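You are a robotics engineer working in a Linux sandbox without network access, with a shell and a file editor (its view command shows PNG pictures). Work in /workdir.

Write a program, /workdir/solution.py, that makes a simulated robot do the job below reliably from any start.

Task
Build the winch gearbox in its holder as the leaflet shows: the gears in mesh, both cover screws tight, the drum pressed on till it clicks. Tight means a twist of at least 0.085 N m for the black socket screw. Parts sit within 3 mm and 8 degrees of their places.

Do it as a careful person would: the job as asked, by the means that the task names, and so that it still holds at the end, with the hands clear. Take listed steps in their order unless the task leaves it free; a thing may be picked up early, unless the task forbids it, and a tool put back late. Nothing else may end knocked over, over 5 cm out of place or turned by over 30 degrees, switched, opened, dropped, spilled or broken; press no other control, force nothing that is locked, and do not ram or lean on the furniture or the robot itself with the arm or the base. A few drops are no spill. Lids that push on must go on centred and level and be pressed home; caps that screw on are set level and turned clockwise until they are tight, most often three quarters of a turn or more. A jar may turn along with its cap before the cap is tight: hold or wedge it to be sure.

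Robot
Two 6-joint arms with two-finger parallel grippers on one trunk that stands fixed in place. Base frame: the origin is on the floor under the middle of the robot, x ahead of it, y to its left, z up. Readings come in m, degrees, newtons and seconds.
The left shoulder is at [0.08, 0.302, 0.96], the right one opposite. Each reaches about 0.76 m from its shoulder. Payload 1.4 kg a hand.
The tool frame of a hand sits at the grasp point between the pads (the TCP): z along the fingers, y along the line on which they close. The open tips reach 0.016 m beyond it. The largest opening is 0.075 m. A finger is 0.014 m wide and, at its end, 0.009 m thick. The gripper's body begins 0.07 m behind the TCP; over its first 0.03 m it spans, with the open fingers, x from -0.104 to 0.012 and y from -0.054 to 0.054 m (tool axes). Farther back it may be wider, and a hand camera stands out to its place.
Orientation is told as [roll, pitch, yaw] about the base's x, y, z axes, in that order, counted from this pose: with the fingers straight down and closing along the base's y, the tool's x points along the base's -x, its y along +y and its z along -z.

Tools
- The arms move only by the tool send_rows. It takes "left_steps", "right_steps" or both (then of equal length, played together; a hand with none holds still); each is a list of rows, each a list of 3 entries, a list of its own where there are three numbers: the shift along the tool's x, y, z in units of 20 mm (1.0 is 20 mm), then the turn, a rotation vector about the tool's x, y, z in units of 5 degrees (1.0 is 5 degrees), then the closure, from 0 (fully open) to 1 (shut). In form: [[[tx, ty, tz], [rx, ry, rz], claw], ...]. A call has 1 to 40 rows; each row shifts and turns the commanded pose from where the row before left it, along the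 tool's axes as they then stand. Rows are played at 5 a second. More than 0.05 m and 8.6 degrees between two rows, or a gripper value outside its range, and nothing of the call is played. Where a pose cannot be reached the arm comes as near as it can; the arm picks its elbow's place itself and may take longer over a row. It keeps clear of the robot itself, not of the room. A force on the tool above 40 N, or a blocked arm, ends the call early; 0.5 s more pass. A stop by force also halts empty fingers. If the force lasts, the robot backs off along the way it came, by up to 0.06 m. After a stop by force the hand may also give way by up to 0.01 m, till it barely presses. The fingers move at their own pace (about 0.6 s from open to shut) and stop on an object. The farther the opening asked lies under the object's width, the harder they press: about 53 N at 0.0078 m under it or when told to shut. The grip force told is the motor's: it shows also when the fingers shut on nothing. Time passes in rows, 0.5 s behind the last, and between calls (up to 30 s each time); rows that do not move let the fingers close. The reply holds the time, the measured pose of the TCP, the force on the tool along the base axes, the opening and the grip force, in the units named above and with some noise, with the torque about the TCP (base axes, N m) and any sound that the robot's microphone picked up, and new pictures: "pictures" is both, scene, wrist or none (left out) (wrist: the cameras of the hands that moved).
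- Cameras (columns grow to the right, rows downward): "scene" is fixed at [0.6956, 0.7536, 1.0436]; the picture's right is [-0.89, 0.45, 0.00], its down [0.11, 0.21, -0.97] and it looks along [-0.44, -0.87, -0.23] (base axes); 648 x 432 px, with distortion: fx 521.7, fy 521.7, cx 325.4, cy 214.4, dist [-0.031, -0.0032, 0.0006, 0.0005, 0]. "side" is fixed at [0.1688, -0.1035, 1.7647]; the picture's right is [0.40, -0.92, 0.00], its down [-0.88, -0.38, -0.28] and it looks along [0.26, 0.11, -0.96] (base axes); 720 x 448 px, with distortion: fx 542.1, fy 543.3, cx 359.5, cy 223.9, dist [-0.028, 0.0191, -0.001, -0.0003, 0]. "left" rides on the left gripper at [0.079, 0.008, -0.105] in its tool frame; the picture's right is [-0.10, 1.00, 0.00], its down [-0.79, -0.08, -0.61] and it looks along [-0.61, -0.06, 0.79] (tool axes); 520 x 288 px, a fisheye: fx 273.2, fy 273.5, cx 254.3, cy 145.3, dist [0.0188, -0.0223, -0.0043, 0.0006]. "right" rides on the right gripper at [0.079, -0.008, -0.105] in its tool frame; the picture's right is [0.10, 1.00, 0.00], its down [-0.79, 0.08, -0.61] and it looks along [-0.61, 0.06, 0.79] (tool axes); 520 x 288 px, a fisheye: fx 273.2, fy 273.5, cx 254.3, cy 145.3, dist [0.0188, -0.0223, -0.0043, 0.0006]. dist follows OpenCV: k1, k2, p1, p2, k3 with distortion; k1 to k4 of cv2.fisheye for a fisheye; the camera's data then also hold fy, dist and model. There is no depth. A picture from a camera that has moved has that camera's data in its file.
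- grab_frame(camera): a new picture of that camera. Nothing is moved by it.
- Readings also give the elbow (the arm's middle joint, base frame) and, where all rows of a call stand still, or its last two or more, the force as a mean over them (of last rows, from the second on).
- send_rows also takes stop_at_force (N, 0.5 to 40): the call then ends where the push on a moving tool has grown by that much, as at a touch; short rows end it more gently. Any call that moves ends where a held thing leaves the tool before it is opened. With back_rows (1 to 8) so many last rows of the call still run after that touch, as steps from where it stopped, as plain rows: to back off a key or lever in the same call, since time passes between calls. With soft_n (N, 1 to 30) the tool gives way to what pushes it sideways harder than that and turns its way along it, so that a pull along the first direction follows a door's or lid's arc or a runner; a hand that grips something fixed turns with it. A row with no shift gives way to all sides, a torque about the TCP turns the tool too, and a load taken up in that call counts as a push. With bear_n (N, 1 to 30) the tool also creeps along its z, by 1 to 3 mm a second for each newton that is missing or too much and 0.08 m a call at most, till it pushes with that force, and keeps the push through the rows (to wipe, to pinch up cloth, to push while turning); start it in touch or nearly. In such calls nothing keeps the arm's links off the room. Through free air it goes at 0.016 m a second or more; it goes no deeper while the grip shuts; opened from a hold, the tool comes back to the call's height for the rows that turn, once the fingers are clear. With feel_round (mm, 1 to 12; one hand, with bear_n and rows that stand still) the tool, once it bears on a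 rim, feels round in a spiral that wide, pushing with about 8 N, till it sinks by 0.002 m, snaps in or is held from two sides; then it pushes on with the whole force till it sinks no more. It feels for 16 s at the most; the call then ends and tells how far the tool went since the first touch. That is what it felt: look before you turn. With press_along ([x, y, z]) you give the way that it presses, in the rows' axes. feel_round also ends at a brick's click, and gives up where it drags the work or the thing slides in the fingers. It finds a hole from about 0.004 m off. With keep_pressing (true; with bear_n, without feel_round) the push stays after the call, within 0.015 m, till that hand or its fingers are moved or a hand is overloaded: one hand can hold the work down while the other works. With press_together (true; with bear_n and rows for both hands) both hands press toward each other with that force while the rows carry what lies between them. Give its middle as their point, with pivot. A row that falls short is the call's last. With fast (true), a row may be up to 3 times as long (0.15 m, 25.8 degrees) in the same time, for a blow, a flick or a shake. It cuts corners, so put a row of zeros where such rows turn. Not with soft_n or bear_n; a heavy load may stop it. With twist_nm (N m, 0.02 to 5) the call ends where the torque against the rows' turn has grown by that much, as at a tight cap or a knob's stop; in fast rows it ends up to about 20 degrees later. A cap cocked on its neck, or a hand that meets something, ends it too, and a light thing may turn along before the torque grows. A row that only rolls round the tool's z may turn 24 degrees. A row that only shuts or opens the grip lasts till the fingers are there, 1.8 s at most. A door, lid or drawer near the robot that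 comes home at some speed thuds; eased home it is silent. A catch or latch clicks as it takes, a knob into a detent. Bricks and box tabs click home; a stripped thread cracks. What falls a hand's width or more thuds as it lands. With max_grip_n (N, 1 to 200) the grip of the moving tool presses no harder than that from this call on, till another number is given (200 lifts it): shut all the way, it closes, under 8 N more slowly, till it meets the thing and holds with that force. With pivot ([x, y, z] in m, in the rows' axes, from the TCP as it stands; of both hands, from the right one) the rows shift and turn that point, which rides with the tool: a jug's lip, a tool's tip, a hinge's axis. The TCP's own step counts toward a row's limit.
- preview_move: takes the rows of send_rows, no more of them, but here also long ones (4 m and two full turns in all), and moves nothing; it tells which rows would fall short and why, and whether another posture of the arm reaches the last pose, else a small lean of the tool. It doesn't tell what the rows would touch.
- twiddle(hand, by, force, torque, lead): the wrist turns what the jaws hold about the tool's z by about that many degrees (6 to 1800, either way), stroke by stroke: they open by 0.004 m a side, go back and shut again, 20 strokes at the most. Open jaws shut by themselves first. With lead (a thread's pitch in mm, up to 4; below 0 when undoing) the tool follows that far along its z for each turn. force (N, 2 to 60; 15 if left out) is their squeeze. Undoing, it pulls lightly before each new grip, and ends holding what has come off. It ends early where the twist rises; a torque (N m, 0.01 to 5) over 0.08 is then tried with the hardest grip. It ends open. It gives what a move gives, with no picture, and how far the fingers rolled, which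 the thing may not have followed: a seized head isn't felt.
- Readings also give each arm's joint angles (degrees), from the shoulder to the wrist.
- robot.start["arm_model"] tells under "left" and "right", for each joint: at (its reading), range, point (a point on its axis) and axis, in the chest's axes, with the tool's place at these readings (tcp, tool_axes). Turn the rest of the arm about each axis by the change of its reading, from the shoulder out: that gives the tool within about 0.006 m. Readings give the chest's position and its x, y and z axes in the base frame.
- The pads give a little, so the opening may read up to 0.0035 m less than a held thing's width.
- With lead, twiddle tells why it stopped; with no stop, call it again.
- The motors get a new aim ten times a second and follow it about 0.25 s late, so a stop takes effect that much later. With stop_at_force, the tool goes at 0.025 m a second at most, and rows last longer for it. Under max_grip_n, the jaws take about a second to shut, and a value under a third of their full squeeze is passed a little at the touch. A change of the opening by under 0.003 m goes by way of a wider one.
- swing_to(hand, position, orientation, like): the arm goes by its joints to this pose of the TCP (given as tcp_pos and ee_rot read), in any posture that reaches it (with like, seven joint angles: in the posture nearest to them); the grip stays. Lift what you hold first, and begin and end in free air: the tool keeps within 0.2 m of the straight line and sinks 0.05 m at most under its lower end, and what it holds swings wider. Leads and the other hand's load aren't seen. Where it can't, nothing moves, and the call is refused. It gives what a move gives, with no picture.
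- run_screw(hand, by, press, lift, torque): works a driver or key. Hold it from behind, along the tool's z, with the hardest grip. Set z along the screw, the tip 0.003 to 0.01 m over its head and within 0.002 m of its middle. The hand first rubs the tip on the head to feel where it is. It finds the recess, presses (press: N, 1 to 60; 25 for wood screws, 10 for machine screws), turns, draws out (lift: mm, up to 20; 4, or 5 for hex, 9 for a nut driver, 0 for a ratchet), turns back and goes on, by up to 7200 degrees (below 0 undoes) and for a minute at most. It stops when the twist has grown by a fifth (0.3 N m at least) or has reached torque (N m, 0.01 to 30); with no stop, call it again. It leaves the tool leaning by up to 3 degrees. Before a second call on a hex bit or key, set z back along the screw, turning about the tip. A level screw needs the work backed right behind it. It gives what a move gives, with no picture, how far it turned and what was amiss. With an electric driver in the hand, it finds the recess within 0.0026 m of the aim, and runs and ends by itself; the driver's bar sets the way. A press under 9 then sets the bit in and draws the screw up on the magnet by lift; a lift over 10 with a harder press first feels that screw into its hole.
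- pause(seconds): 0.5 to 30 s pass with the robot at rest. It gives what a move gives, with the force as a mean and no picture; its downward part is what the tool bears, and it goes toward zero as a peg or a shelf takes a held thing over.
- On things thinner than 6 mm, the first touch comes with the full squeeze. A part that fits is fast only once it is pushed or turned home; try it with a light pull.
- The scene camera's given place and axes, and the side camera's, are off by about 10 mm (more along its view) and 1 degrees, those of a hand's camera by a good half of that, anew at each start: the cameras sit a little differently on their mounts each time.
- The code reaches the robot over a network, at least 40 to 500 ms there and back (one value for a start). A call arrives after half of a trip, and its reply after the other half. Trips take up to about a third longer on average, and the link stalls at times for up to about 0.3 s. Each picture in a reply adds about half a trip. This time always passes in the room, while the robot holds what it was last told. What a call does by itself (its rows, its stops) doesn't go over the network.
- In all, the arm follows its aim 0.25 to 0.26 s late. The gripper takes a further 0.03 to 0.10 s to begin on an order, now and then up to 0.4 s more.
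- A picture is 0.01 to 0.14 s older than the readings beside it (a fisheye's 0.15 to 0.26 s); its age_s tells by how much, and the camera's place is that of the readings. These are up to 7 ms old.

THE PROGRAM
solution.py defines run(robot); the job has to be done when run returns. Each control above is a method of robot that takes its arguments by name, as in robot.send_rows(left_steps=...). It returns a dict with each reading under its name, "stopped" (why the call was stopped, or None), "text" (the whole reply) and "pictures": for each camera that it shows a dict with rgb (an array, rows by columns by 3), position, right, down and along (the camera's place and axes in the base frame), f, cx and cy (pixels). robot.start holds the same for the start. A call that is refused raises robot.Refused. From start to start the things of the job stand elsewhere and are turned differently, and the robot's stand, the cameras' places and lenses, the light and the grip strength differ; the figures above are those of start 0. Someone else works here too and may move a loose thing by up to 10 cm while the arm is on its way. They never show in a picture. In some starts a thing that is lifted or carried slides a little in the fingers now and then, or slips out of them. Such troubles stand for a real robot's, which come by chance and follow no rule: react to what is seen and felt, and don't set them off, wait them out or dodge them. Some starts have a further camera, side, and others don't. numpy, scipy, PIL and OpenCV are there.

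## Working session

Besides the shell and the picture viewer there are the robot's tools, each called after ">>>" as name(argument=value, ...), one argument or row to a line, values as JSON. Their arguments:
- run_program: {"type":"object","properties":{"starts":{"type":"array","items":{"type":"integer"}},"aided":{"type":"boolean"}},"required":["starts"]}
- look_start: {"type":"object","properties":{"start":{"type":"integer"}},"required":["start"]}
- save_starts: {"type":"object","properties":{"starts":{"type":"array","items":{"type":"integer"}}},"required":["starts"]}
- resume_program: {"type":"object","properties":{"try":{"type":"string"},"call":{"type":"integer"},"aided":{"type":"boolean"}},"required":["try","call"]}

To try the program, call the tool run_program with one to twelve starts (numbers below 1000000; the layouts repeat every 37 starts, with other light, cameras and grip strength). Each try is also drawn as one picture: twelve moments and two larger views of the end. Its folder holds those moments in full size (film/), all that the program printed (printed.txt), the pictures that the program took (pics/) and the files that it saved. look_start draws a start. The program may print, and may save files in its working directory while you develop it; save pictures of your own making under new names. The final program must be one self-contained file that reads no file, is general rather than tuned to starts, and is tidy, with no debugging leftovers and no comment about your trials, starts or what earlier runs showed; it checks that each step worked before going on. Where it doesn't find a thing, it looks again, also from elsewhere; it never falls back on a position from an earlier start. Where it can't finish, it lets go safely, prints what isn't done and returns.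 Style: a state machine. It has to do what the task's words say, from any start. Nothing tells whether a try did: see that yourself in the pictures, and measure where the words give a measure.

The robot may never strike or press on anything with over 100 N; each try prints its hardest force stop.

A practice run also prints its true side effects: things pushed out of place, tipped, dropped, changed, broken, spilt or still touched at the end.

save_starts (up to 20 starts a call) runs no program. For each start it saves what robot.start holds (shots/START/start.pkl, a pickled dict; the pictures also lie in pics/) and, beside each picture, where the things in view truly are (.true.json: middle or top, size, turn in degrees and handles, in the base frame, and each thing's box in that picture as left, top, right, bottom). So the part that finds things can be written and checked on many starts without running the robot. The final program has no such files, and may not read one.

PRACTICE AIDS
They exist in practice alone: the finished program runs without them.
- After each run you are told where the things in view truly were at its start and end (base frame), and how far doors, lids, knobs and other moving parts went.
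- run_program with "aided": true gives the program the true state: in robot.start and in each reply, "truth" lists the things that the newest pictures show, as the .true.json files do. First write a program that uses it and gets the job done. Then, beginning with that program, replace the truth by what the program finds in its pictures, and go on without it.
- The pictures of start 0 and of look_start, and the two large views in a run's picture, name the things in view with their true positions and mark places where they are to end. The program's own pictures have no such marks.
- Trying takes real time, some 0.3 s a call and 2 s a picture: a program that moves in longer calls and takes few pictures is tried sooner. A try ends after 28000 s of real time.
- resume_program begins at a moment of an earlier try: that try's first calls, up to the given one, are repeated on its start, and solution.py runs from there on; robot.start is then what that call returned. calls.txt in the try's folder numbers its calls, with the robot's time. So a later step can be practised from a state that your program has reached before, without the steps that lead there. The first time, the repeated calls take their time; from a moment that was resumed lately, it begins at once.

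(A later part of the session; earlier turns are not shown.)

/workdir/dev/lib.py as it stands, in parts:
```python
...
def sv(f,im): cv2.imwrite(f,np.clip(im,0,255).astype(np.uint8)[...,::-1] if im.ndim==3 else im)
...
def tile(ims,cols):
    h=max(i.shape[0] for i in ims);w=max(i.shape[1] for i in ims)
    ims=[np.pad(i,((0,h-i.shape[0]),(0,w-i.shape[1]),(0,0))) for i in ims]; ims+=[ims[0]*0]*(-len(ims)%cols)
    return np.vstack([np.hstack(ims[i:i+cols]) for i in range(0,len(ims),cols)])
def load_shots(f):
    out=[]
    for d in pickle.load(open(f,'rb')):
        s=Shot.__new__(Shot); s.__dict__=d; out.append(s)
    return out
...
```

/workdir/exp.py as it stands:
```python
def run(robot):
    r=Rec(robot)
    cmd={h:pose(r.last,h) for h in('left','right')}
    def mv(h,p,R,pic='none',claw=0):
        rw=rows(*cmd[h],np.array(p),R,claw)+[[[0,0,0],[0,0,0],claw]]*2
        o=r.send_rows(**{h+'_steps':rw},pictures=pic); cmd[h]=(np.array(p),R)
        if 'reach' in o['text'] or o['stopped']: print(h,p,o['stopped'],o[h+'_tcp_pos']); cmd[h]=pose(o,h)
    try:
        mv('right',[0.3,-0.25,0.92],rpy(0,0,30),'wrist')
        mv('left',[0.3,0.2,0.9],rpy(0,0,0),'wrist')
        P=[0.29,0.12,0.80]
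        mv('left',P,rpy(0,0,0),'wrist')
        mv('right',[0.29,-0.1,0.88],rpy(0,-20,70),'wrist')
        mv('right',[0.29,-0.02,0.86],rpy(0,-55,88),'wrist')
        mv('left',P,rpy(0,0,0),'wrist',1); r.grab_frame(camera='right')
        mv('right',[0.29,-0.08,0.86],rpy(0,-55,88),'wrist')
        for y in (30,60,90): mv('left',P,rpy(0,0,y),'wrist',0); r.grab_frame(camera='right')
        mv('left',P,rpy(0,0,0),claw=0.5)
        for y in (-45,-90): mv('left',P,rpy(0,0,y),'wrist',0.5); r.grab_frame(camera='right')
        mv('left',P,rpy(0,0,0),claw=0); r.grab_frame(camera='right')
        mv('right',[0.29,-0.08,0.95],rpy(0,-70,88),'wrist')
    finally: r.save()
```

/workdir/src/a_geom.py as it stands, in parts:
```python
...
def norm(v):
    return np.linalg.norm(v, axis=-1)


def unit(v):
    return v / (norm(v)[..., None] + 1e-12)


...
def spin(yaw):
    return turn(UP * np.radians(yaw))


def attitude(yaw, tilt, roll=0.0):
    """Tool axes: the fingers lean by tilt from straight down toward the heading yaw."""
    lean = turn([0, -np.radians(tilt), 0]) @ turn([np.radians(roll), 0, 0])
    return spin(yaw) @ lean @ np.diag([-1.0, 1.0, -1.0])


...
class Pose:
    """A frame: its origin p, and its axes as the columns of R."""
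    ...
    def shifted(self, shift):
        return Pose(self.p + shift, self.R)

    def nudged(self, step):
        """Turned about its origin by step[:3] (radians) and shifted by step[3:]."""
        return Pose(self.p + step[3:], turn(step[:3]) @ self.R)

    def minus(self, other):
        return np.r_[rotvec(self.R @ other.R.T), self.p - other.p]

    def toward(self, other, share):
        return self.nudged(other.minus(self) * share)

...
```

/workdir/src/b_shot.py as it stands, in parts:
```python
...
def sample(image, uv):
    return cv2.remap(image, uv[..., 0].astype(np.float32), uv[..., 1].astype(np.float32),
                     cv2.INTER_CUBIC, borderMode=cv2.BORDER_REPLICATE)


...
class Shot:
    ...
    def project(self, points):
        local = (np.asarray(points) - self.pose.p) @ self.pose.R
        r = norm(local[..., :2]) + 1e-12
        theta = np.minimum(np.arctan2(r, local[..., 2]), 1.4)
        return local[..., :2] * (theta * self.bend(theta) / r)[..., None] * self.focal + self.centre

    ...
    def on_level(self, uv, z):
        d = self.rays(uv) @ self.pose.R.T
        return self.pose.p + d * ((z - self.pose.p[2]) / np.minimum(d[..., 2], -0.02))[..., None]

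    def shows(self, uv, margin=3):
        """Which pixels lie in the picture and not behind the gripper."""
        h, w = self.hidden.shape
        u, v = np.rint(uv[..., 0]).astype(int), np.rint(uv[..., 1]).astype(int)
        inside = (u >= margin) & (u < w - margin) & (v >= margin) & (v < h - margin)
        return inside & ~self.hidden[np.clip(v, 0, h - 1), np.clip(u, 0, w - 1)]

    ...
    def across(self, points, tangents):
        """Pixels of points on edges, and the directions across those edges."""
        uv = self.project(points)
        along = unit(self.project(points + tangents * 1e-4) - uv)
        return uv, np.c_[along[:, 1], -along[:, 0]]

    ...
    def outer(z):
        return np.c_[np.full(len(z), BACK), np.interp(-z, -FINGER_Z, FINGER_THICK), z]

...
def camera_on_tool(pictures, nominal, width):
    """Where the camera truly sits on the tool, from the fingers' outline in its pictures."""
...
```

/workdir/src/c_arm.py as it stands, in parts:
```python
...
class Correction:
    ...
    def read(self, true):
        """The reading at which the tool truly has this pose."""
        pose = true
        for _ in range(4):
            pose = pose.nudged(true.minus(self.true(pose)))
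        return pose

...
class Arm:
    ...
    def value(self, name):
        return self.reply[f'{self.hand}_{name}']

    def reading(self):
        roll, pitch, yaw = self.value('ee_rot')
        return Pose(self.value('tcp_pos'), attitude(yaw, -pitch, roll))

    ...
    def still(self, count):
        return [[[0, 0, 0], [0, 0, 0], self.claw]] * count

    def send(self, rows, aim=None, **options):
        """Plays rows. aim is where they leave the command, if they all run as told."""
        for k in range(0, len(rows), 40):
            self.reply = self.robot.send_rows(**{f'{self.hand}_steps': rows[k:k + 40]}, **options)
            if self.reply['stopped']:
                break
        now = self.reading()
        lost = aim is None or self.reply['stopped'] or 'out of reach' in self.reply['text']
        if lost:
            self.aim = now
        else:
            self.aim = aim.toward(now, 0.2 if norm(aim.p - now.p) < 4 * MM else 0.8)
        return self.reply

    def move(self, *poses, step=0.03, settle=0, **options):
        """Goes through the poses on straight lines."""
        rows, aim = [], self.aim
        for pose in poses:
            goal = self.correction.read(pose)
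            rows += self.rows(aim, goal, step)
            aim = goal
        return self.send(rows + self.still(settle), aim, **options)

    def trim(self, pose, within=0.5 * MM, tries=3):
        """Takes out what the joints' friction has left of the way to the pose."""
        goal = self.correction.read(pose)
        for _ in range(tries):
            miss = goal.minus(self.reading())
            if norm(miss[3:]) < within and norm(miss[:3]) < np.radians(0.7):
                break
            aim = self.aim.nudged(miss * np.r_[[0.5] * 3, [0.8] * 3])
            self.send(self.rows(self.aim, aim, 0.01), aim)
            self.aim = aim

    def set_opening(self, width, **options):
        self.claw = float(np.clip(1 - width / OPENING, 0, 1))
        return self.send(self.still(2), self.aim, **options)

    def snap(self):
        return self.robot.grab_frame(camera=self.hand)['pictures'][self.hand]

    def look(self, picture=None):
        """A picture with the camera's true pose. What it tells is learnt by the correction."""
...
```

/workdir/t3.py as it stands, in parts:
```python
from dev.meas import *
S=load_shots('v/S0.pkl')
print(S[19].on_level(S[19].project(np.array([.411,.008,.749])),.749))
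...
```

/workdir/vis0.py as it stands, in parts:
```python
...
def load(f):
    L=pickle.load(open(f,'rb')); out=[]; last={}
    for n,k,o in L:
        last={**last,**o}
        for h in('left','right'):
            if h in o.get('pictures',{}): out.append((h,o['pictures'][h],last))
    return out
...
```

View /workdir/v/a.png

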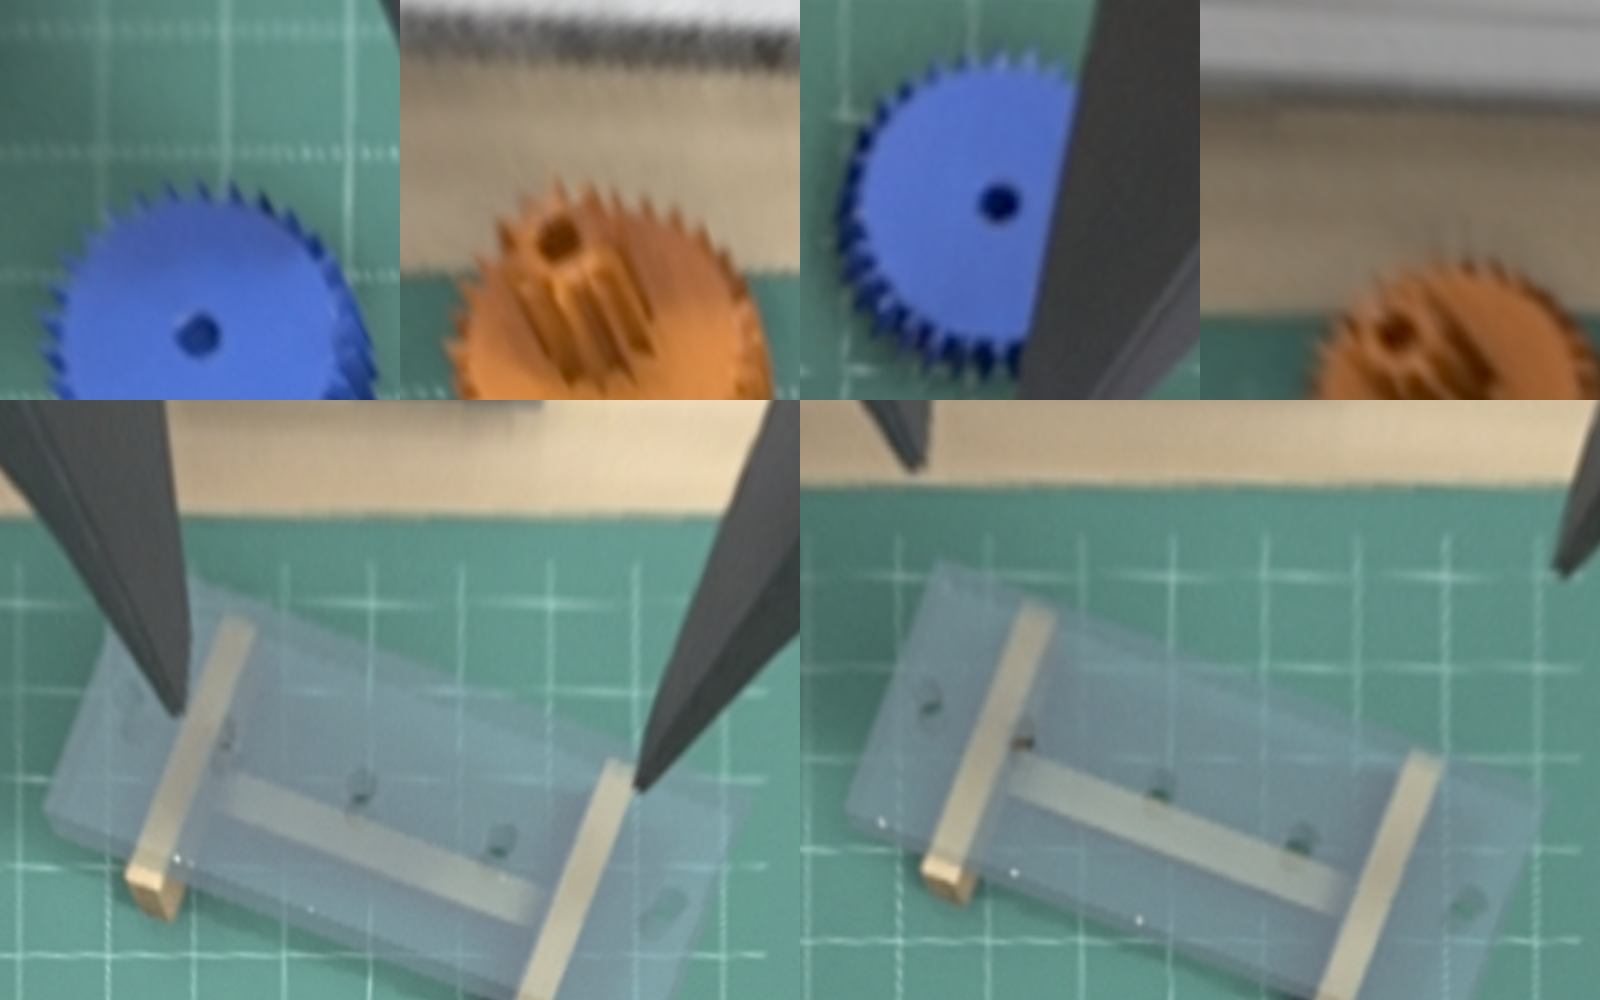

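```bash
cd /workdir; cat > src/d_shapes.py <<'E'
# --------------------------------------------------------------------------
# The shapes of the parts, and fitting them to pictures
# --------------------------------------------------------------------------

def ring(radius, z, count=24, centre=(0.0, 0.0)):
    """Points and tangents on a level circle."""
    a = np.arange(count) * 2 * np.pi / count
    return (at(centre, z) + radius * np.c_[np.cos(a), np.sin(a), 0 * a], np.c_[-np.sin(a), np.cos(a), 0 * a])


def line(a, b, count=8):
    """Points and tangents on a straight edge, without its ends."""
    a, b = np.array(a, float), np.array(b, float)
    return a + (b - a) * np.linspace(0.1, 0.9, count)[:, None], np.tile(unit(b - a), (count, 1))


def joined(edges):
    return np.concatenate([e[0] for e in edges]), np.concatenate([e[1] for e in edges])


class Round:
    """A part that is round about its upright axis, given in millimetres from its foot.

    steps are its cylinders (radius, bottom, top); teeth reach beyond those named in toothed.
    """

    def __init__(self, steps, bore=0.0, toothed=()):
        self.steps = np.array(steps, float) * MM
        self.bore = bore * MM
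        self.outer = self.steps.copy()
        self.outer[list(toothed), 0] += 1.5 * MM
        self.height = self.steps[-1, 2]
        self.radius = self.outer[:, 0].max()

    def outline(self, eye):
        """The edges seen from eye, all in the part's own frame."""
        edges = [ring(self.bore, self.height)] if self.bore else []
        for r, low, high in self.steps:
            edges += [ring(r, z, 24 if r < 0.012 else 48) for z in (low, high)]
            for side in (-1, 1):
                a = np.arctan2(eye[1], eye[0]) + side * np.arccos(min(1, r / norm(eye[:2])))
                flank = r * np.array([np.cos(a), np.sin(a)])
                edges.append(line(at(flank, low), at(flank, high), 1 + int((high - low) / (1.2 * MM))))
        points, tangents = joined(edges)
        d = eye - points
        seen = np.ones(len(points), bool)
        for r, low, high in self.steps:
            t0, t1 = np.sort([(z - points[:, 2]) / d[:, 2] for z in (low + 0.05 * MM, high - 0.05 * MM)], 0)
            t0 = np.maximum(t0, 0)
            t = np.clip(-(points * d)[:, :2].sum(1) / norm(d[:, :2]) ** 2, t0, t1)
            seen &= (t1 <= t0) | (norm((points + t[:, None] * d)[:, :2]) > r - 0.05 * MM)
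        return points[seen], tangents[seen]

    def solids(self):
        """Points on each of its cylinders."""
        return [np.r_[ring(r, low)[0], ring(r, high)[0]] for r, low, high in self.steps]


SHAPES = {
    'bush': Round([(5.7, 0, 8), (8.4, 8, 13.5)], bore=3.1),
    'short shaft': Round([(3, 0, 43)]),
    'long shaft': Round([(3, 0, 58)]),
    'spacer': Round([(5.5, 0, 9)], bore=3.2),
    'orange gear': Round([(22.5, 0, 9), (7.5, 9, 18)], bore=3.1, toothed=(0, 1)),
    'pinion': Round([(7.5, 0, 9), (5.4, 9, 18)], bore=3.0, toothed=(0,)),
    'blue gear': Round([(22.5, 0, 9)], bore=3.1, toothed=(0,)),
    'screw': Round([(2.8, 0, 10), (4.8, 10, 16)]),
    'drum': Round([(15, 0, 2), (8.5, 2, 20), (15, 20, 22)]),
}

# The case, in a frame on the table under its middle; its length runs along y.
CASE_HALF = np.array([27, 66]) * MM
FLOOR, POST_TOP = 16 * MM, 42 * MM
POST_HALF, POST_SPAN = 14 * MM, np.array([51, 65]) * MM
IN, MID, OUT = 38 * MM, 8 * MM, -22 * MM
SCREW_HOLES = (58 * MM, -58 * MM)


def case_outline(eye):
    w = CASE_HALF[0]
    edges = [ring(6 * MM, FLOOR, centre=(0, y)) for y in (IN, MID, OUT)]
    edges += [ring(2.75 * MM, POST_TOP, 16, (0, y)) for y in SCREW_HOLES]
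    for s in (-1, 1):
        edges.append(line([s * w, -0.05, FLOOR], [s * w, 0.05, FLOOR], 30))
        for y in POST_SPAN * s:
            edges.append(line([-POST_HALF, y, POST_TOP], [POST_HALF, y, POST_TOP], 12))
        for x in (-POST_HALF, POST_HALF):
            edges.append(line([x, s * POST_SPAN[0], POST_TOP], [x, s * POST_SPAN[1], POST_TOP]))
    return joined(edges)


def freedom(turns=(0, 0, 0), shifts=(0, 0, 0), axes=np.eye(3)):
    """Covariance of a pose that may be off by these degrees and millimetres along the axes."""
    B = np.kron(np.eye(2), axes)
    return B @ np.diag(np.square(np.r_[np.radians(turns), np.array(shifts) * MM] + 1e-6)) @ B.T


def align(shot, outline, pose, covariance, search=0):
    """The pose that lays an outline on the picture's edges, and the share of it found there.

    With search, the best of the shifts up to that many sigmas is taken as the start.
    """
    def edges_at(pose):
        points, tangents = outline(pose.inv() @ shot.pose.p)
        points = pose @ points
        uv, normals = shot.across(points, tangents @ pose.R.T)
        seen = shot.shows(uv)
        points, uv, normals = points[seen], uv[seen], normals[seen]
        slope = np.array([((shot.project(points + d * 1e-5) - uv) * normals).sum(1) for d in np.eye(3)]).T / 1e-5
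        return uv, normals, np.c_[np.cross(points - pose.p, slope), slope]

    prior, stiffness = pose, np.linalg.inv(covariance)
    uv, normals, J = edges_at(pose)
    if len(uv) < 12:
        return pose, 0.0
    if search:
        pose = pose.shifted(best_shift(shot, pose, outline, covariance[3:, 3:] * search ** 2))
    for reach in (3, 2, 1.5, 1.5):
        uv, normals, J = edges_at(pose)
        if len(uv) < 12:
            return pose, 0.0
        offset, contrast = shot.edges(uv, normals, reach)
        weight = 4 * np.clip(contrast / 12, 0, 1) ** 2 / (1 + (offset * 3 / reach) ** 2) ** 2
        H = (J.T * weight) @ J + stiffness
        pose = pose.nudged(np.linalg.solve(H, J.T @ (weight * offset) - stiffness @ pose.minus(prior)))
    return pose, float(np.mean((abs(offset) < 0.7) * np.clip(contrast / 10, 0, 1)))


def best_shift(shot, pose, outline, spread):
    """The shift within the ellipsoid spread at which the outline meets the most contrast."""
    points, tangents = outline(pose.inv() @ shot.pose.p)
    points = pose @ points
    normals = shot.across(points, tangents @ pose.R.T)[1]
    sizes, axes = np.linalg.eigh(spread)
    pixel = norm(pose.p - shot.pose.p) / shot.focal[0]
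    counts = np.minimum(np.ceil(np.sqrt(sizes[1:]) / pixel / 1.2), 14).astype(int)
    grid = np.stack(np.meshgrid(*(np.linspace(-1, 1, 2 * n + 1) for n in counts)), -1).reshape(-1, 2)
    grid = grid[norm(grid) <= 1]
    shifts = (grid * np.sqrt(sizes[1:])) @ axes[:, 1:].T
    uv = shot.project(points + shifts[:, None])
    contrast = norm(sample(shot.rgb, uv + normals) - sample(shot.rgb, uv - normals))
    merit = (np.sqrt(np.minimum(contrast, 60)) * shot.shows(uv)).mean(1)
    return shifts[np.argmax(merit * (1 - 0.1 * norm(grid) ** 2))]
E
cat > dev/harness.py <<'E'


# ---- dev only ----
import pickle, sys, io, time, traceback
np.set_printoptions(precision=4, suppress=True, linewidth=200)
_G = globals()
class Rec:
    def __init__(s, robot):
        s.r = robot; s.log = [('start', {}, robot.start)]; s.Refused = robot.Refused; s.start = robot.start
        s.base = 0; s.f = open('log.pkl', 'wb'); pickle.dump(s.log[0], s.f); s.n = 0; s.t = 0; s.truth = {}
    def __getattr__(s, n):
        def f(**k):
            try:
                o = getattr(s.r, n)(**k)
            finally:
                s.n += 1
            pickle.dump((n, k, o), s.f); s.f.flush(); s.t = o.get('t', s.t)
            if o.get('stopped'): L('   STOP', o['stopped'][:200])
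            return o
        return f
_logf = open('log.txt', 'w'); REC = None
def L(*a):
    print(f'{REC.base+REC.n:4d} {REC.t:6.1f}', *[f'{v:.2f}' if isinstance(v, (float, np.floating)) else v for v in a], file=_logf, flush=True)
def mm(v): return np.round(np.asarray(v) * 1e3, 1)
def dm(v): return np.round(np.asarray(v) * ([57.3] * 3 + [1e3] * 3), 1)
class _P(pickle.Pickler):
    def persistent_id(s, o):
        if o is REC: return 'robot'
        if isinstance(o, type) and _G.get(o.__name__) is o: return 'c:' + o.__name__
        if callable(o) and _G.get(getattr(o, '__name__', '')) is o: return 'c:' + o.__name__
        for k, v in SHAPES.items():
            if o is v: return 's:' + k
    def reducer_override(s, o):
        if not isinstance(o, type) and _G.get(type(o).__name__) is type(o) and not isinstance(o, BaseException):
            return object.__new__, (type(o),), o.__dict__
        return NotImplemented
class _U(pickle.Unpickler):
    def persistent_load(s, k):
        return REC if k == 'robot' else _G[k[2:]] if k[0] == 'c' else SHAPES[k[2:]]
def checkpoint(state, note=''):
    n = REC.base + REC.n
    with open(f'state_{n}.pkl', 'wb') as f: _P(f).dump(state)
    L('== checkpoint', note)
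def restore(run, n):
    REC.base = n
    return _U(open(f'/workdir/runs/{run}/state_{n}.pkl', 'rb')).load()
_npic = [0]
def show(s, pts=(), name='', zoom=2, box=None):
    im = np.clip((s.rgb / 255) ** 0.75 * 255, 0, 255)
    x0, y0, x1, y1 = [int(v) for v in (box if box is not None else (0, 0, 520, 288))]
    im = cv2.warpAffine(im, np.array([[zoom, 0, -x0 * zoom], [0, zoom, -y0 * zoom]], float), (int((x1 - x0) * zoom), int((y1 - y0) * zoom)), flags=cv2.INTER_CUBIC)
    im = np.ascontiguousarray(np.clip(im, 0, 255).astype(np.uint8))
    for P, col in zip(pts, [(255, 255, 0), (255, 0, 255), (0, 255, 255)] * 9):
        for q in (s.project(P).reshape(-1, 2) - [x0, y0]) * zoom: cv2.circle(im, (int(round(q[0])), int(round(q[1]))), 1 if zoom > 2.5 else 0, col, -1)
    cv2.putText(im, f'{REC.base+REC.n} {name}', (2, 12), 0, .45, (255, 255, 255))
    cv2.imwrite(f'my_{REC.base+REC.n:04d}_{_npic[0]}.png', im[..., ::-1]); _npic[0] += 1
def drawn(s, outline, pose): return pose @ outline(pose.inv() @ s.pose.p)[0]
def zoomed(s, items, name='', half=55):
    pts = [drawn(s, o, p) for o, p in items]; c = s.project(pts[0].mean(0))
    show(s, pts, name, 165 / half, (c[0] - half, c[1] - half, c[0] + half, c[1] + half))
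def run(robot):
    global REC
    REC = Rec(robot)
    try:
        dev_main(REC)
    except Exception:
        L(traceback.format_exc()); print(traceback.format_exc()[-600:])
E
cat > mk.sh <<'E'
#!/bin/bash
# mk.sh exp.py : dev build
cd /workdir; cat src/*.py dev/harness.py $1 > solution.py; python3 -m py_compile solution.py && echo built
E
chmod +x mk.sh; mkdir -p ex
cat > ex/common.py <<'E'
def setup(robot, hands=('left',), case=(0.33, 0.05)):
    S = dict(arms={h: Arm(robot, h) for h in hands}, case=None)
    for h, a in S['arms'].items():
        pics = [robot.start['pictures'][h]]; s = SIDE[h]; reads = []
        for p, yaw, tilt in (((case[0]-.06, case[1]+.06*s, .88), -10*s, -10), ((case[0], case[1]+.03*s, .86), -70*s, 10), ((case[0]-.02, case[1], .84), 0, 15)):
            a.move(Pose(p, attitude(yaw, tilt))); pics.append(a.snap())
        a.mount = camera_on_tool(pics, a.nominal, a.width)
        for p in pics[1:]: shot = a.look(p)
        shot = a.look(pics[1])
        c, share = align(shot, case_outline, Pose(at(case, TABLE)), freedom((0, 0, 1), (8, 8, .1)), 2.5)
        L(h, 'mount', dm(a.mount.minus(a.nominal)), 'case', mm(c.p), share)
        if S['case'] is None: S['case'] = c; S['off'] = at(c.p[:2] - case, 0)
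        else: a.correction.terms[16:18] += np.round((S['case'].p - c.p)[:2] / GRID) * GRID
    return S
def rep(a, note=''):
    L(note, mm(a.pose.p), 'lag', mm(a.reading().p - a.aim.p), 'F', a.force, 'T', a.value('wrist_torque'), 'w', mm(a.width), a.value('gripper_force'))
def txt(r):
    L('   TXT', ' | '.join(l for l in r['text'].split('\n') if not any(k in l for k in ('left_', 'right_', 'chest', 'joints allow')))[:600])
def pick(S, a, kind, xy, yaw, tilt, grip_z, z0=TABLE, opening=None, force=None):
    sh = SHAPES[kind]; part = Pose(at(xy, z0) + S['off']); R = attitude(yaw, tilt)
    g = lambda part, up: Pose(part.p + UP * (grip_z + up) - R @ np.array([1.5 * MM, 0, TIP - 3 * MM]), R)
    a.claw = max(0, 1 - (opening or 2 * sh.radius + .016) / OPENING)
    a.move(Pose(at(a.pose.p, .87), a.pose.R), Pose(at(g(part, 0).p, .87), R), g(part, .035))
    for up in (.035, 0):
        a.move(g(part, up), step=.015); a.trim(g(part, up)); s = a.look()
        part, share = align(s, sh.outline, part, freedom(shifts=(3, 3, 0)), 2 if up else 1)
        L(kind, 'at', mm(part.p), share, s.located, 'tool off', dm(s.tool.minus(g(part, up)))); zoomed(s, [(sh.outline, part)], kind)
    a.move(g(part, 0)); a.trim(g(part, 0))
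    a.set_opening(0, **({'max_grip_n': force} if force else {})); a.send(a.still(3), a.aim); rep(a, 'gripped')
    s = a.look(); held = s.tool.inv() @ part; held.p[1] = 0
    a.move(g(part, .05), step=.015)
    return held
def see_held(a, kind, held, name=''):
    sh = SHAPES[kind]; s = a.look()
    part, share = align(s, sh.outline, s.tool @ held, freedom((.3, 1.5, .3), (1, .3, 1), s.tool.R), 2)
    L('held', name, share, 'moved', dm((s.tool.inv() @ part).minus(held)), 'part', mm(part.p), 'axis', np.round(np.degrees(part.R[:2, 2]), 1), s.located); zoomed(s, [(sh.outline, part)], 'held ' + name)
    return s.tool.inv() @ part
def hover(S, a, kind, held, target, yaw, up=.004):
    tool = Pose([0, 0, 0], held.R.T); R = spin(yaw - tool.yaw)
    g = lambda up: Pose(target + UP * up, R) @ held.inv()
    a.move(Pose(at(a.pose.p, .87), a.pose.R), Pose(at(g(0).p, .87), g(0).R), g(.02))
    held = see_held(a, kind, held); a.move(g(up), step=.01); a.trim(g(up)); held = see_held(a, kind, held)
    a.move(g(up), step=.01); a.trim(g(up), .25 * MM); rep(a, 'hover'); L('   miss', dm(a.pose.minus(g(up))))
    return held, g
E
cat > ex/e1.py <<'E'
def dev_main(robot):
    S = setup(robot); a = S['arms']['left']; checkpoint(S, 'setup')
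    for tilt, w in ((0, .03), (30, .03), (0, 0)):
        R = attitude(-20, tilt); a.claw = 1 - w / OPENING
        a.move(Pose([.25, .11, .80], R)); a.move(Pose([.25, .11, .765], R), settle=2); a.look(); rep(a, f'tilt {tilt}')
        for z in np.arange(.760, .7449, -.002):
            a.move(Pose([.25, .11, z], R), settle=3); rep(a, 'z %.3f' % z)
            if z < .7545 and z > .7535 or z < .747: s = a.look(); L('  seen', mm(s.tool.p), 'tilt', s.tool.tilt, s.located)
        a.move(Pose([.25, .11, .80], R))
    held = pick(S, a, 'bush', (.326, .185), -60, 15, 11 * MM)
    held = see_held(a, 'bush', held)
    held, g = hover(S, a, 'bush', held, S['case'] @ np.array([0, MID, FLOOR]), -60)
    S['held'] = held; checkpoint(S, 'hover')
    for up in np.arange(2, -13, -1.5):
        r = a.move(g(up * MM), settle=2); rep(a, 'up %.1f %s' % (up, mm((a.pose @ held).p))); txt(r)
    see_held(a, 'bush', held)
    r = a.set_opening(.03); txt(r); a.move(g(.03)); s = a.look()
    part, share = align(s, SHAPES['bush'].outline, Pose(S['case'] @ np.array([0, MID, FLOOR - .008])), freedom(shifts=(.3, .3, 3)), 2)
    L('seated', mm(part.p), share); zoomed(s, [(SHAPES['bush'].outline, part)])
E
./mk.sh "ex/common.py ex/e1.py"
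```

```text
built
```

>>> run_program(
  starts=[0],
)

```text
start 0: the program ran to its end; ended at 120 s after 87 calls; force stops 6, the hardest at 51 N; side effects: none; picture: runs/008_start0/film.png
truly, at the start (base frame, m): bronze bush middle [0.326, 0.185, 0.747], turned 90.0 degrees; short steel shaft middle [0.49, 0.239, 0.769], turned -90.0 degrees; bronze bush middle [0.232, 0.001, 0.747], turned -10.0 degrees; short steel shaft middle [0.49, 0.205, 0.769], turned -90.0 degrees; bronze bush middle [0.537, 0.311, 0.747], turned 48.0 degrees; long steel shaft middle [0.49, 0.171, 0.777], turned -90.0 degrees; black spacer middle [0.575, 0.107, 0.744], turned 117.0 degrees; orange double gear middle [0.568, 0.03, 0.749], turned 2.0 degrees; white pinion middle [0.426, 0.151, 0.749], turned -76.0 degrees; blue output gear middle [0.411, 0.008, 0.744], turned -174.0 degrees; clear gearbox cover middle [0.51, -0.115, 0.753], turned -111.0 degrees; black socket screw middle [0.585, 0.181, 0.748], turned -102.0 degrees; black socket screw middle [0.565, 0.271, 0.748], turned -16.0 degrees; red winch drum middle [0.371, -0.098, 0.751], turned -134.0 degrees; address label middle [0.446, 0.44, 0.815], turned -90.0 degrees; label feeder middle [0.491, 0.44, 0.777], turned -90.0 degrees
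truly, at the end (base frame, m): bronze bush middle [0.399, 0.143, 0.747], turned 90.0 degrees; short steel shaft middle [0.49, 0.239, 0.769], turned -90.0 degrees; bronze bush middle [0.232, 0.001, 0.747], turned -10.0 degrees; short steel shaft middle [0.49, 0.205, 0.769], turned -90.0 degrees; bronze bush middle [0.537, 0.311, 0.747], turned 48.0 degrees; long steel shaft middle [0.49, 0.171, 0.777], turned -90.0 degrees; black spacer middle [0.575, 0.107, 0.744], turned 117.0 degrees; orange double gear middle [0.568, 0.03, 0.749], turned 2.0 degrees; white pinion middle [0.426, 0.151, 0.749], turned -76.0 degrees; blue output gear middle [0.411, 0.008, 0.744], turned -174.0 degrees; clear gearbox cover middle [0.51, -0.115, 0.753], turned -111.0 degrees; black socket screw middle [0.585, 0.181, 0.748], turned -102.0 degrees; black socket screw middle [0.565, 0.271, 0.748], turned -16.0 degrees; red winch drum middle [0.371, -0.098, 0.751], turned -134.0 degrees; purple gearbox case middle [0.329, 0.05, 0.763], turned -90.0 degrees; red-handled hex key middle [0.49, 0.069, 0.789], turned -90.0 degrees
```

```bash
cd /workdir; cut -c1-260 runs/008_start0/log.txt; ls runs/008_start0
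```

```text
   6    9.0 left mount [-0.6  0.5  0.1 -2.6  0.2  2.8] case [320.2  60.2 740. ] 0.80
   6    9.0 == checkpoint setup
   9   16.7 tilt 0 [249.  111.8 767.1] lag [-0.4  0.7  1.8] F [-1.5   0.07  8.45] T [0.14, -0.63, 0.01] w 30.10 0.10
  10   19.2 z 0.760 [248.9 112.  766. ] lag [-0.2  0.4  1.2] F [-3.92  0.01 22.61] T [0.31, -1.35, -0.05] w 30.10 0.10
  11   20.9 z 0.758 [246.5 114.9 762.2] lag [-0.7  1.   0.8] F [-5.72 -2.64 31.48] T [0.45, -2.01, -0.1] w 30.00 0.00
  12   22.2    STOP stopped in row 2 (left hand): the force on the tool passed its limit at 44 N (the readings are from after the stop); the commanded pose is now the measured one
  12   22.2 z 0.756 [248.5 113.5 766.1] lag [0. 0. 0.] F [-2.7 -2.6 18.8] T [0.35, -1.09, -0.1] w 30.00 0.20
  13   23.6    STOP stopped in row 3 (left hand): the force on the tool passed its limit at 42 N (the readings are from after the stop); the commanded pose is now the measured one
  13   23.6 z 0.754 [248.5 112.8 766.1] lag [0. 0. 0.] F [-7.73 -2.6  39.62] T [0.28, -0.9, -0.15] w 30.00 0.10
  14   23.6   seen [248.9 113.2 766.7] tilt -0.27 True
  15   25.6    STOP stopped in row 2 (left hand): the force on the tool passed its limit at 48 N (the readings are from after the stop); the commanded pose is now the measured one
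  15   25.6 z 0.752 [248.7 113.3 766.7] lag [0. 0. 0.] F [-1.1 -1.9 14. ] T [0.26, -0.83, -0.16] w 30.00 0.10
  16   26.9    STOP stopped in row 2 (left hand): the force on the tool passed its limit at 49 N (the readings are from after the stop); the commanded pose is now the measured one
  16   26.9 z 0.750 [248.5 114.1 766.6] lag [0. 0. 0.] F [-1.4 -2.8 18. ] T [0.31, -1.06, -0.07] w 30.10 0.20
  17   28.2    STOP stopped in row 2 (left hand): the force on the tool passed its limit at 45 N (the readings are from after the stop); the commanded pose is now the measured one
  17   28.2 z 0.748 [248.4 114.4 766.9] lag [0. 0. 0.] F [-0.2 -3.2 12.9] T [0.31, -0.84, -0.1] w 30.00 0.00
  18   29.5    STOP stopped in row 2 (left hand): the force on the tool passed its limit at 51 N (the readings are from after the stop); the commanded pose is now the measured one
  18   29.5 z 0.746 [244.6 118.  763.6] lag [0. 0. 0.] F [-1.9  1.2  1. ] T [0.04, 0.04, -0.01] w 30.40 0.10
  19   29.5   seen [244.7 119.6 762.3] tilt -1.60 True
  23   34.4 tilt 30 [250.4 109.2 798.2] lag [0. 0. 0.] F [ 1.4 -0.6 -1.4] T [0.02, 0.02, -0.02] w 30.40 0.00
  24   36.2 z 0.760 [250.4 109.3 798.2] lag [0. 0. 0.] F [ 1.7 -0.4 -1.1] T [0.02, 0.03, -0.03] w 30.40 0.00
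  25   37.4 z 0.758 [250.4 109.3 798.2] lag [0. 0. 0.] F [ 1.5 -1.5 -0.5] T [0.0, 0.03, -0.02] w 30.40 0.20
  26   38.5 z 0.756 [250.4 109.3 798.2] lag [0. 0. 0.] F [ 1.8 -1.4 -1.5] T [0.0, 0.02, -0.02] w 30.40 0.00
  27   39.6 z 0.754 [250.3 109.3 798.2] lag [0. 0. 0.] F [ 0.9 -1.3 -1.5] T [-0.02, 0.0, -0.03] w 30.40 0.00
  28   39.6   seen [250.5 110.  798.1] tilt 24.09 True
  29   41.5 z 0.752 [250.3 109.3 798.2] lag [0. 0. 0.] F [ 1.3 -1.  -1. ] T [0.0, 0.03, -0.02] w 30.40 0.10
  30   42.7 z 0.750 [250.3 109.3 798.2] lag [0. 0. 0.] F [ 1.4 -1.3  0. ] T [-0.02, 0.04, 0.0] w 30.40 0.00
  31   43.8 z 0.748 [250.3 109.4 798.3] lag [0. 0. 0.] F [-0.2 -1.  -0.3] T [0.01, 0.01, -0.01] w 30.40 0.00
  32   44.9 z 0.746 [250.3 109.4 798.3] lag [0. 0. 0.] F [ 0.2 -0.7 -1.2] T [0.0, 0.03, 0.0] w 30.40 0.10
  33   44.9   seen [250.5 110.  798.1] tilt 24.10 True
  37   50.5 tilt 0 [251.1 109.8 766.3] lag [ 0.5 -1.   1.3] F [0.01 0.25 1.33] T [0.02, -0.05, 0.0] w 0.00 37.30
  38   52.9 z 0.760 [250.4 109.2 761.6] lag [ 0.3 -0.7  1.3] F [-0.32  0.77  1.61] T [0.03, 0.03, 0.01] w 0.00 37.30
  39   54.6 z 0.758 [250.  109.7 758.5] lag [-0.  -0.3  0.4] F [-1.17  1.13  1.23] T [0.01, -0.02, 0.01] w 0.00 36.70
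  40   56.3 z 0.756 [250.1 109.5 756.9] lag [ 0.1 -0.4  0.7] F [-0.01  0.3   1.64] T [0.04, 0.05, 0.08] w 0.00 37.00
  41   58.1 z 0.754 [250.4 110.3 755.5] lag [0.3 0.3 1.2] F [-0.05  0.22  5.44] T [0.02, 0.02, 0.03] w 0.00 36.70
  42   58.1   seen [249.9 111.  755.6] tilt 0.04 True
  43   60.5 z 0.752 [250.  110.1 755.1] lag [0.  0.1 2.5] F [-1.21  1.42 11.77] T [0.01, -0.12, 0.05] w 0.00 37.20
  44   62.3 z 0.750 [249.8 110.4 754.4] lag [-0.   0.1  0.9] F [-0.06  0.73 19.16] T [0.01, -0.21, 0.05] w 0.00 36.80
  45   64.0 z 0.748 [246.9 111.7 752.5] lag [-0.6  0.3  0.9] F [ 1.91  1.7  29.47] T [-0.07, -0.19, 0.07] w 0.00 37.20
  46   65.1 z 0.746 [246.2 112.9 751.3] lag [0. 0. 0.] F [ 2.6  0.7 31.5] T [-0.01, -0.22, 0.0] w 0.00 36.70
  47   65.1   seen [250.  111.1 755.6] tilt -0.44 True
  54   75.2 bush at [317. 197. 740.] 0.28 True tool off [-0.3 -0.1 -0.2 -1.1 -1.7  0.7]
  56   77.5 bush at [317.1 197.8 740. ] 0.24 True tool off [-0.3 -0.3  0.  -0.5 -0.8  0.4]
  59   82.4 gripped [317.7 197.7 760.4] lag [ 0.7 -0.6 -0. ] F [-1.79  0.48  1.  ] T [-0.01, 0.0, 0.0] w 0.00 40.70
  62   84.9 held  0.22 moved [ 0.   0.1 -0.   0.1  0.1  0.1] part [317.6 198.9 788.4] axis [ 0.2 -0.1] True
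  64   88.7 held  0.16 moved [-0.  -0.   0.   0.7 -0.1  0.5] part [319.1  68.8 776.1] axis [-0.4 -0.1] True
  69   94.2 held  0.21 moved [-0.  -0.6  0.   0.7 -0.3  0.2] part [319.9  70.9 758.1] axis [-0.3  0.3] True
  73   99.7 hover [320.8  68.  782. ] lag [ 0.1 -0.5  0.4] F [ 0.5 -0.1 -1.2] T [-0.02, 0.05, -0.01] w 0.00 40.90
  73   99.7    miss [ 0.1 -0.   0.   0.1  0.1  0.4]
  73   99.7 == checkpoint hover
  74  101.2 up 2.0 [319.8  68.1 759.2] [320.3  67.8 780.7] lag [-0.3 -0.1  0.9] F [-0.26  0.77  1.83] T [-0.01, 0.02, -0.01] w 0.00 40.80
  74  101.2    TXT t: 101.2 | stops so far: 6, the hardest at 51 N
  75  102.9 up 0.5 [319.8  68.3 757. ] [320.3  68.  778.5] lag [-0.3  0.1  0.4] F [-1.89  1.51  1.54] T [0.01, 0.0, -0.02] w 0.00 40.80
  75  102.9    TXT t: 102.9 | stops so far: 6, the hardest at 51 N
  76  104.4 up -1.0 [319.8  68.6 755.4] [320.3  68.2 776.9] lag [-0.3  0.2  0.2] F [-1.58  1.27  1.42] T [0.01, 0.06, -0.03] w 0.00 41.00
  76  104.4    TXT t: 104.4 | stops so far: 6, the hardest at 51 N
  77  105.9 up -2.5 [320.3  68.5 754.3] [320.8  68.2 775.8] lag [0.1 0.2 0.6] F [-0.05  0.17  1.69] T [0.02, 0.04, -0.04] w 0.00 40.60
  77  105.9    TXT t: 105.9 | stops so far: 6, the hardest at 51 N
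  78  107.4 up -4.0 [319.5  68.3 751.8] [319.9  68.  773.3] lag [-0.6  0.1 -0.2] F [-1.89  1.27  1.28] T [0.02, 0.07, 0.01] w 0.00 40.50
  78  107.4    TXT t: 107.4 | stops so far: 6, the hardest at 51 N
  79  109.0 up -5.5 [319.6  67.9 751.3] [320.   67.6 772.8] lag [-0.6 -0.3  0.6] F [-0.86  0.91  1.91] T [-0.01, 0.01, -0.01] w 0.00 40.70
  79  109.0    TXT t: 109.0 | stops so far: 6, the hardest at 51 N
  80  110.6 up -7.0 [319.8  68.9 750.3] [320.2  68.6 771.8] lag [-0.4  0.5  1. ] F [-1.51  1.61  7.79] T [0.0, 0.07, 0.02] w 0.00 40.60
  80  110.6    TXT t: 110.6 | stops so far: 6, the hardest at 51 N
  81  112.1 up -8.5 [319.2  68.1 750.1] [319.6  67.8 771.6] lag [-0.9 -0.1  2.1] F [-2.82  3.16 12.21] T [0.02, 0.12, -0.07] w 0.00 40.70
  81  112.1    TXT t: 112.1 | stops so far: 6, the hardest at 51 N
  82  113.7 up -10.0 [319.5  68.5 749.8] [320.   68.2 771.3] lag [-0.6  0.2  3.1] F [-2.96  3.3  17.3 ] T [0.09, 0.12, -0.05] w 0.00 40.50
  82  113.7    TXT t: 113.7 | stops so far: 6, the hardest at 51 N
  83  115.2 up -11.5 [319.5  68.9 749.3] [320.   68.5 770.9] lag [-0.1  0.1  1. ] F [-3.72  3.45 21.22] T [0.1, 0.11, -0.06] w 0.00 40.80
  83  115.2    TXT t: 115.2 | stops so far: 6, the hardest at 51 N
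  84  115.2 held  0.20 moved [ 0.   0.2 -0.  -0.6  0.  -0.5] part [320.3  69.1 751.5] axis [-0.1 -0.3] True
  85  117.6    TXT t: 117.6 | stops so far: 6, the hardest at 51 N
  87  118.9 seated [320.2  68.2 746.1] 0.20
calls.txt
film
film.png
log.pkl
log.txt
my_0054_0.png
my_0056_1.png
my_0062_2.png
my_0064_3.png
my_0069_4.png
my_0084_5.png
my_0087_6.png
pics
printed.txt
solution.py
state_6.pkl
state_73.pkl
```

```bash
cd /workdir; cat >> dev/lib.py <<'E'
def readlog(run):
    f=open(f'/workdir/runs/{run}/log.pkl','rb'); L=[]
    while True:
        try: L.append(pickle.load(f))
        except EOFError: return L
def text(o): return ' | '.join(l for l in o['text'].split('\n') if not any(k in l for k in ('left_','right_','chest')))
E
python3 - <<'E'
from dev.lib import *
L=readlog('008_start0')
for i in (20,21,22,23,24,34,35): print(i,text(L[i][2])[:500],L[i][2].get('left_joint angles'))
sv('v/a.png',tile([cv2.resize(L[i][2]['pictures']['left']['rgb'],None,fx=1.4,fy=1.4) for i in (14,19,42,47)],2))
E
```

```text
20 t: 31.6 | left joints allow a turn about the tool's z of: [110.0, -100.0] | stops so far: 6, the hardest at 51 N [42.3, 23.6, 0.0, 119.8, 34.7, 88.7, 21.3]
21 t: 33.3 | left hand out of reach, approached as far as the arm can: row 4 (row 4: the arm would meet the robot's body; short by 0.0 m and 6.0 degrees) | left joints allow a turn about the tool's z of: [80.0, -90.0] | stops so far: 6, the hardest at 51 N [48.6, 7.4, 0.0, 142.6, 6.6, 99.6, 25.1]
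22 t: 34.4 | left hand out of reach, approached as far as the arm can: row 1 (row 1: the arm would meet the robot's body; short by 0.017 m and 3.0 degrees) | left joints allow a turn about the tool's z of: [80.0, -90.0] | stops so far: 6, the hardest at 51 N [48.6, 7.5, 0.0, 142.7, 6.5, 99.6, 25.1]
23 taken None
24 t: 36.2 | left hand out of reach, approached as far as the arm can: row 1 (row 1: the arm would meet the robot's body; short by 0.019 m and 3.0 degrees) | left joints allow a turn about the tool's z of: [80.0, -90.0] | stops so far: 6, the hardest at 51 N [48.6, 7.4, 0.0, 142.7, 6.5, 99.6, 25.1]
34 t: 47.0 | left hand out of reach, approached as far as the arm can: row 1 (row 1: the arm would meet the robot's body; short by 0.002 m and 6.0 degrees) | left joints allow a turn about the tool's z of: [80.0, -90.0] | stops so far: 6, the hardest at 51 N [48.6, 7.4, 0.0, 142.7, 6.5, 99.6, 25.1]
35 t: 48.7 | left joints allow a turn about the tool's z of: [120.0, -100.0] | stops so far: 6, the hardest at 51 N [42.1, 23.2, 0.0, 119.9, 35.1, 88.5, 21.6]
```

View /workdir/v/a.png

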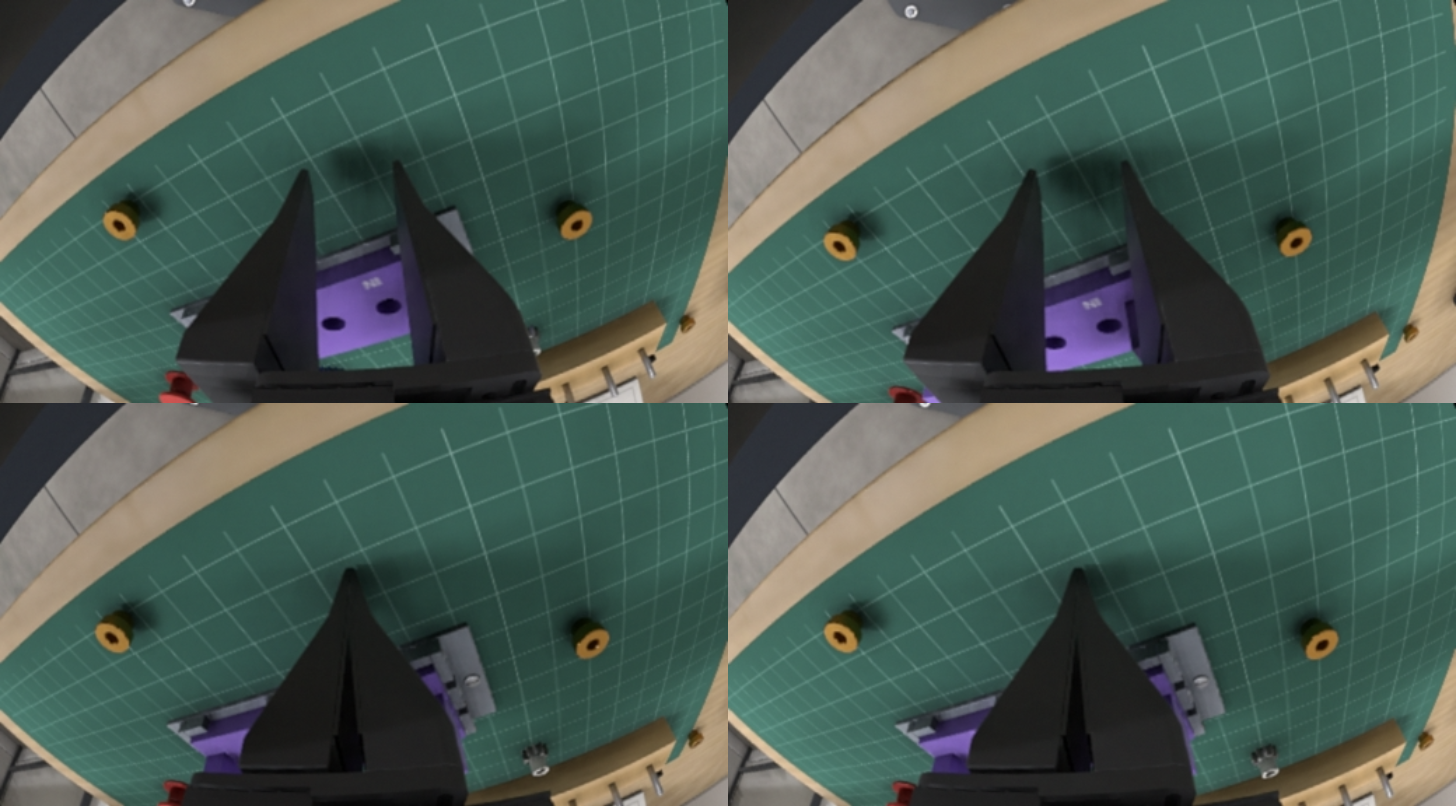

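```bash
cd /workdir
python3 - <<'E'
import re
s=open('src/c_arm.py').read()
old=s[s.index("        now = self.reading()\n        lost"):s.index("    def trim(")]
new='''        lost = aim is None or self.reply['stopped'] or 'out of reach' in self.reply['text']
        self.aim = self.reading() if lost else aim
        return self.reply

    def move(self, *poses, step=0.03, settle=0, **options):
        """Goes through the poses on straight lines, in free air."""
        rows, aim = [], self.aim
        for pose in poses:
            goal = self.correction.read(pose)
            rows += self.rows(aim, goal, step)
            aim = goal
        reply = self.send(rows + self.still(settle), aim, **options)
        now = self.reading()
        self.aim = self.aim.toward(now, 0.2 if norm(self.aim.p - now.p) < 4 * MM else 0.8)
        return reply

    def shift(self, way, step=2 * MM, settle=0, **options):
        """Goes on by this way from where the command stands."""
        now = self.reading()
        true = self.correction.true(now)
        aim = self.aim.nudged(self.correction.read(true.shifted(way)).minus(now))
        return self.send(self.rows(self.aim, aim, step) + self.still(settle), aim, **options)

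'''
s=s.replace(old,new); open('src/c_arm.py','w').write(s)
from dev.lib import *
S=load_shots('v/S0.pkl')
for i in (20,21,18): 
    s=S[i]
    for x in (.27,.3,.35,.45,.5):
        P=np.array([[x,y,.74] for y in np.arange(-.17,-.27,-.0005)]); uv=s.project(P); c=sample(s.rgb,uv[None])[0]; wood=(c[:,0]>1.2*c[:,2])&s.shows(uv)
        if wood.any(): print(i,x,P[wood][[0,-1],1])
print(S[20].on_level(S[20].project(np.array([.5,-.125,.756])),.756))
E
```

```text
20 0.45 [-0.221  -0.2495]
20 0.5 [-0.17   -0.2485]
21 0.45 [-0.221 -0.249]
21 0.5 [-0.17   -0.2485]
18 0.35 [-0.2205 -0.248 ]
18 0.45 [-0.221 -0.248]
18 0.5 [-0.221  -0.2485]
[ 0.5   -0.125  0.756]
```

```bash
cd /workdir; cat > ex/e2.py <<'E'
def dev_main(robot):
    S = setup(robot, ('right',)); a = S['arms']['right']; checkpoint(S, 'setup')
    edge = -.24 + S['off'][1]; L('edge', edge)
    res = []
    for yaw, w, first, slope in ((90, 0, 8, 1.3), (45, 0, 10, 1.0), (0, 0, 6, .5), (-45, 0, 10, .4), (-90, 0, 8, .1)):
        R = attitude(yaw, 0); a.claw = 1 - w / OPENING; d = first * MM; last = -16
        a.move(Pose(at(a.pose.p, .82), a.pose.R), Pose([.29, edge - .03, .82], R))
        for depth in (-13, -8, -2, 5, 13, 22, 32, 44):
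            d += ((depth - last) * slope * 1.2 + 9) * MM; last = depth
            p = Pose([.29, edge - d, TABLE - depth * MM], R)
            a.move(Pose(at(p.p, a.pose.p[2]), R), p, step=.02)
            f0 = a.force
            r = a.shift(np.array([0, min(d + .002, .05), 0]), step=1.5 * MM, stop_at_force=5)
            rp = a.pose.p; f = a.force - f0
            c = a.correction; keep = (c.terms, c.covariance, c.latest); s = a.look(); c.terms, c.covariance, c.latest = keep
            d = edge - rp[1]
            L(f'yaw {yaw} depth', mm(TABLE - rp[2]), 'dist', mm(d), 'seen', mm([TABLE - s.tool.p[2], edge - s.tool.p[1]]), s.located, f.round(1), 'f0', f0.round(0), bool(r['stopped']))
            a.shift(np.array([0, -.004, 0]), step=.004)
    a.move(Pose(at(a.pose.p, .82), a.pose.R))
E
./mk.sh "ex/common.py ex/e2.py"
```

```text
built
```

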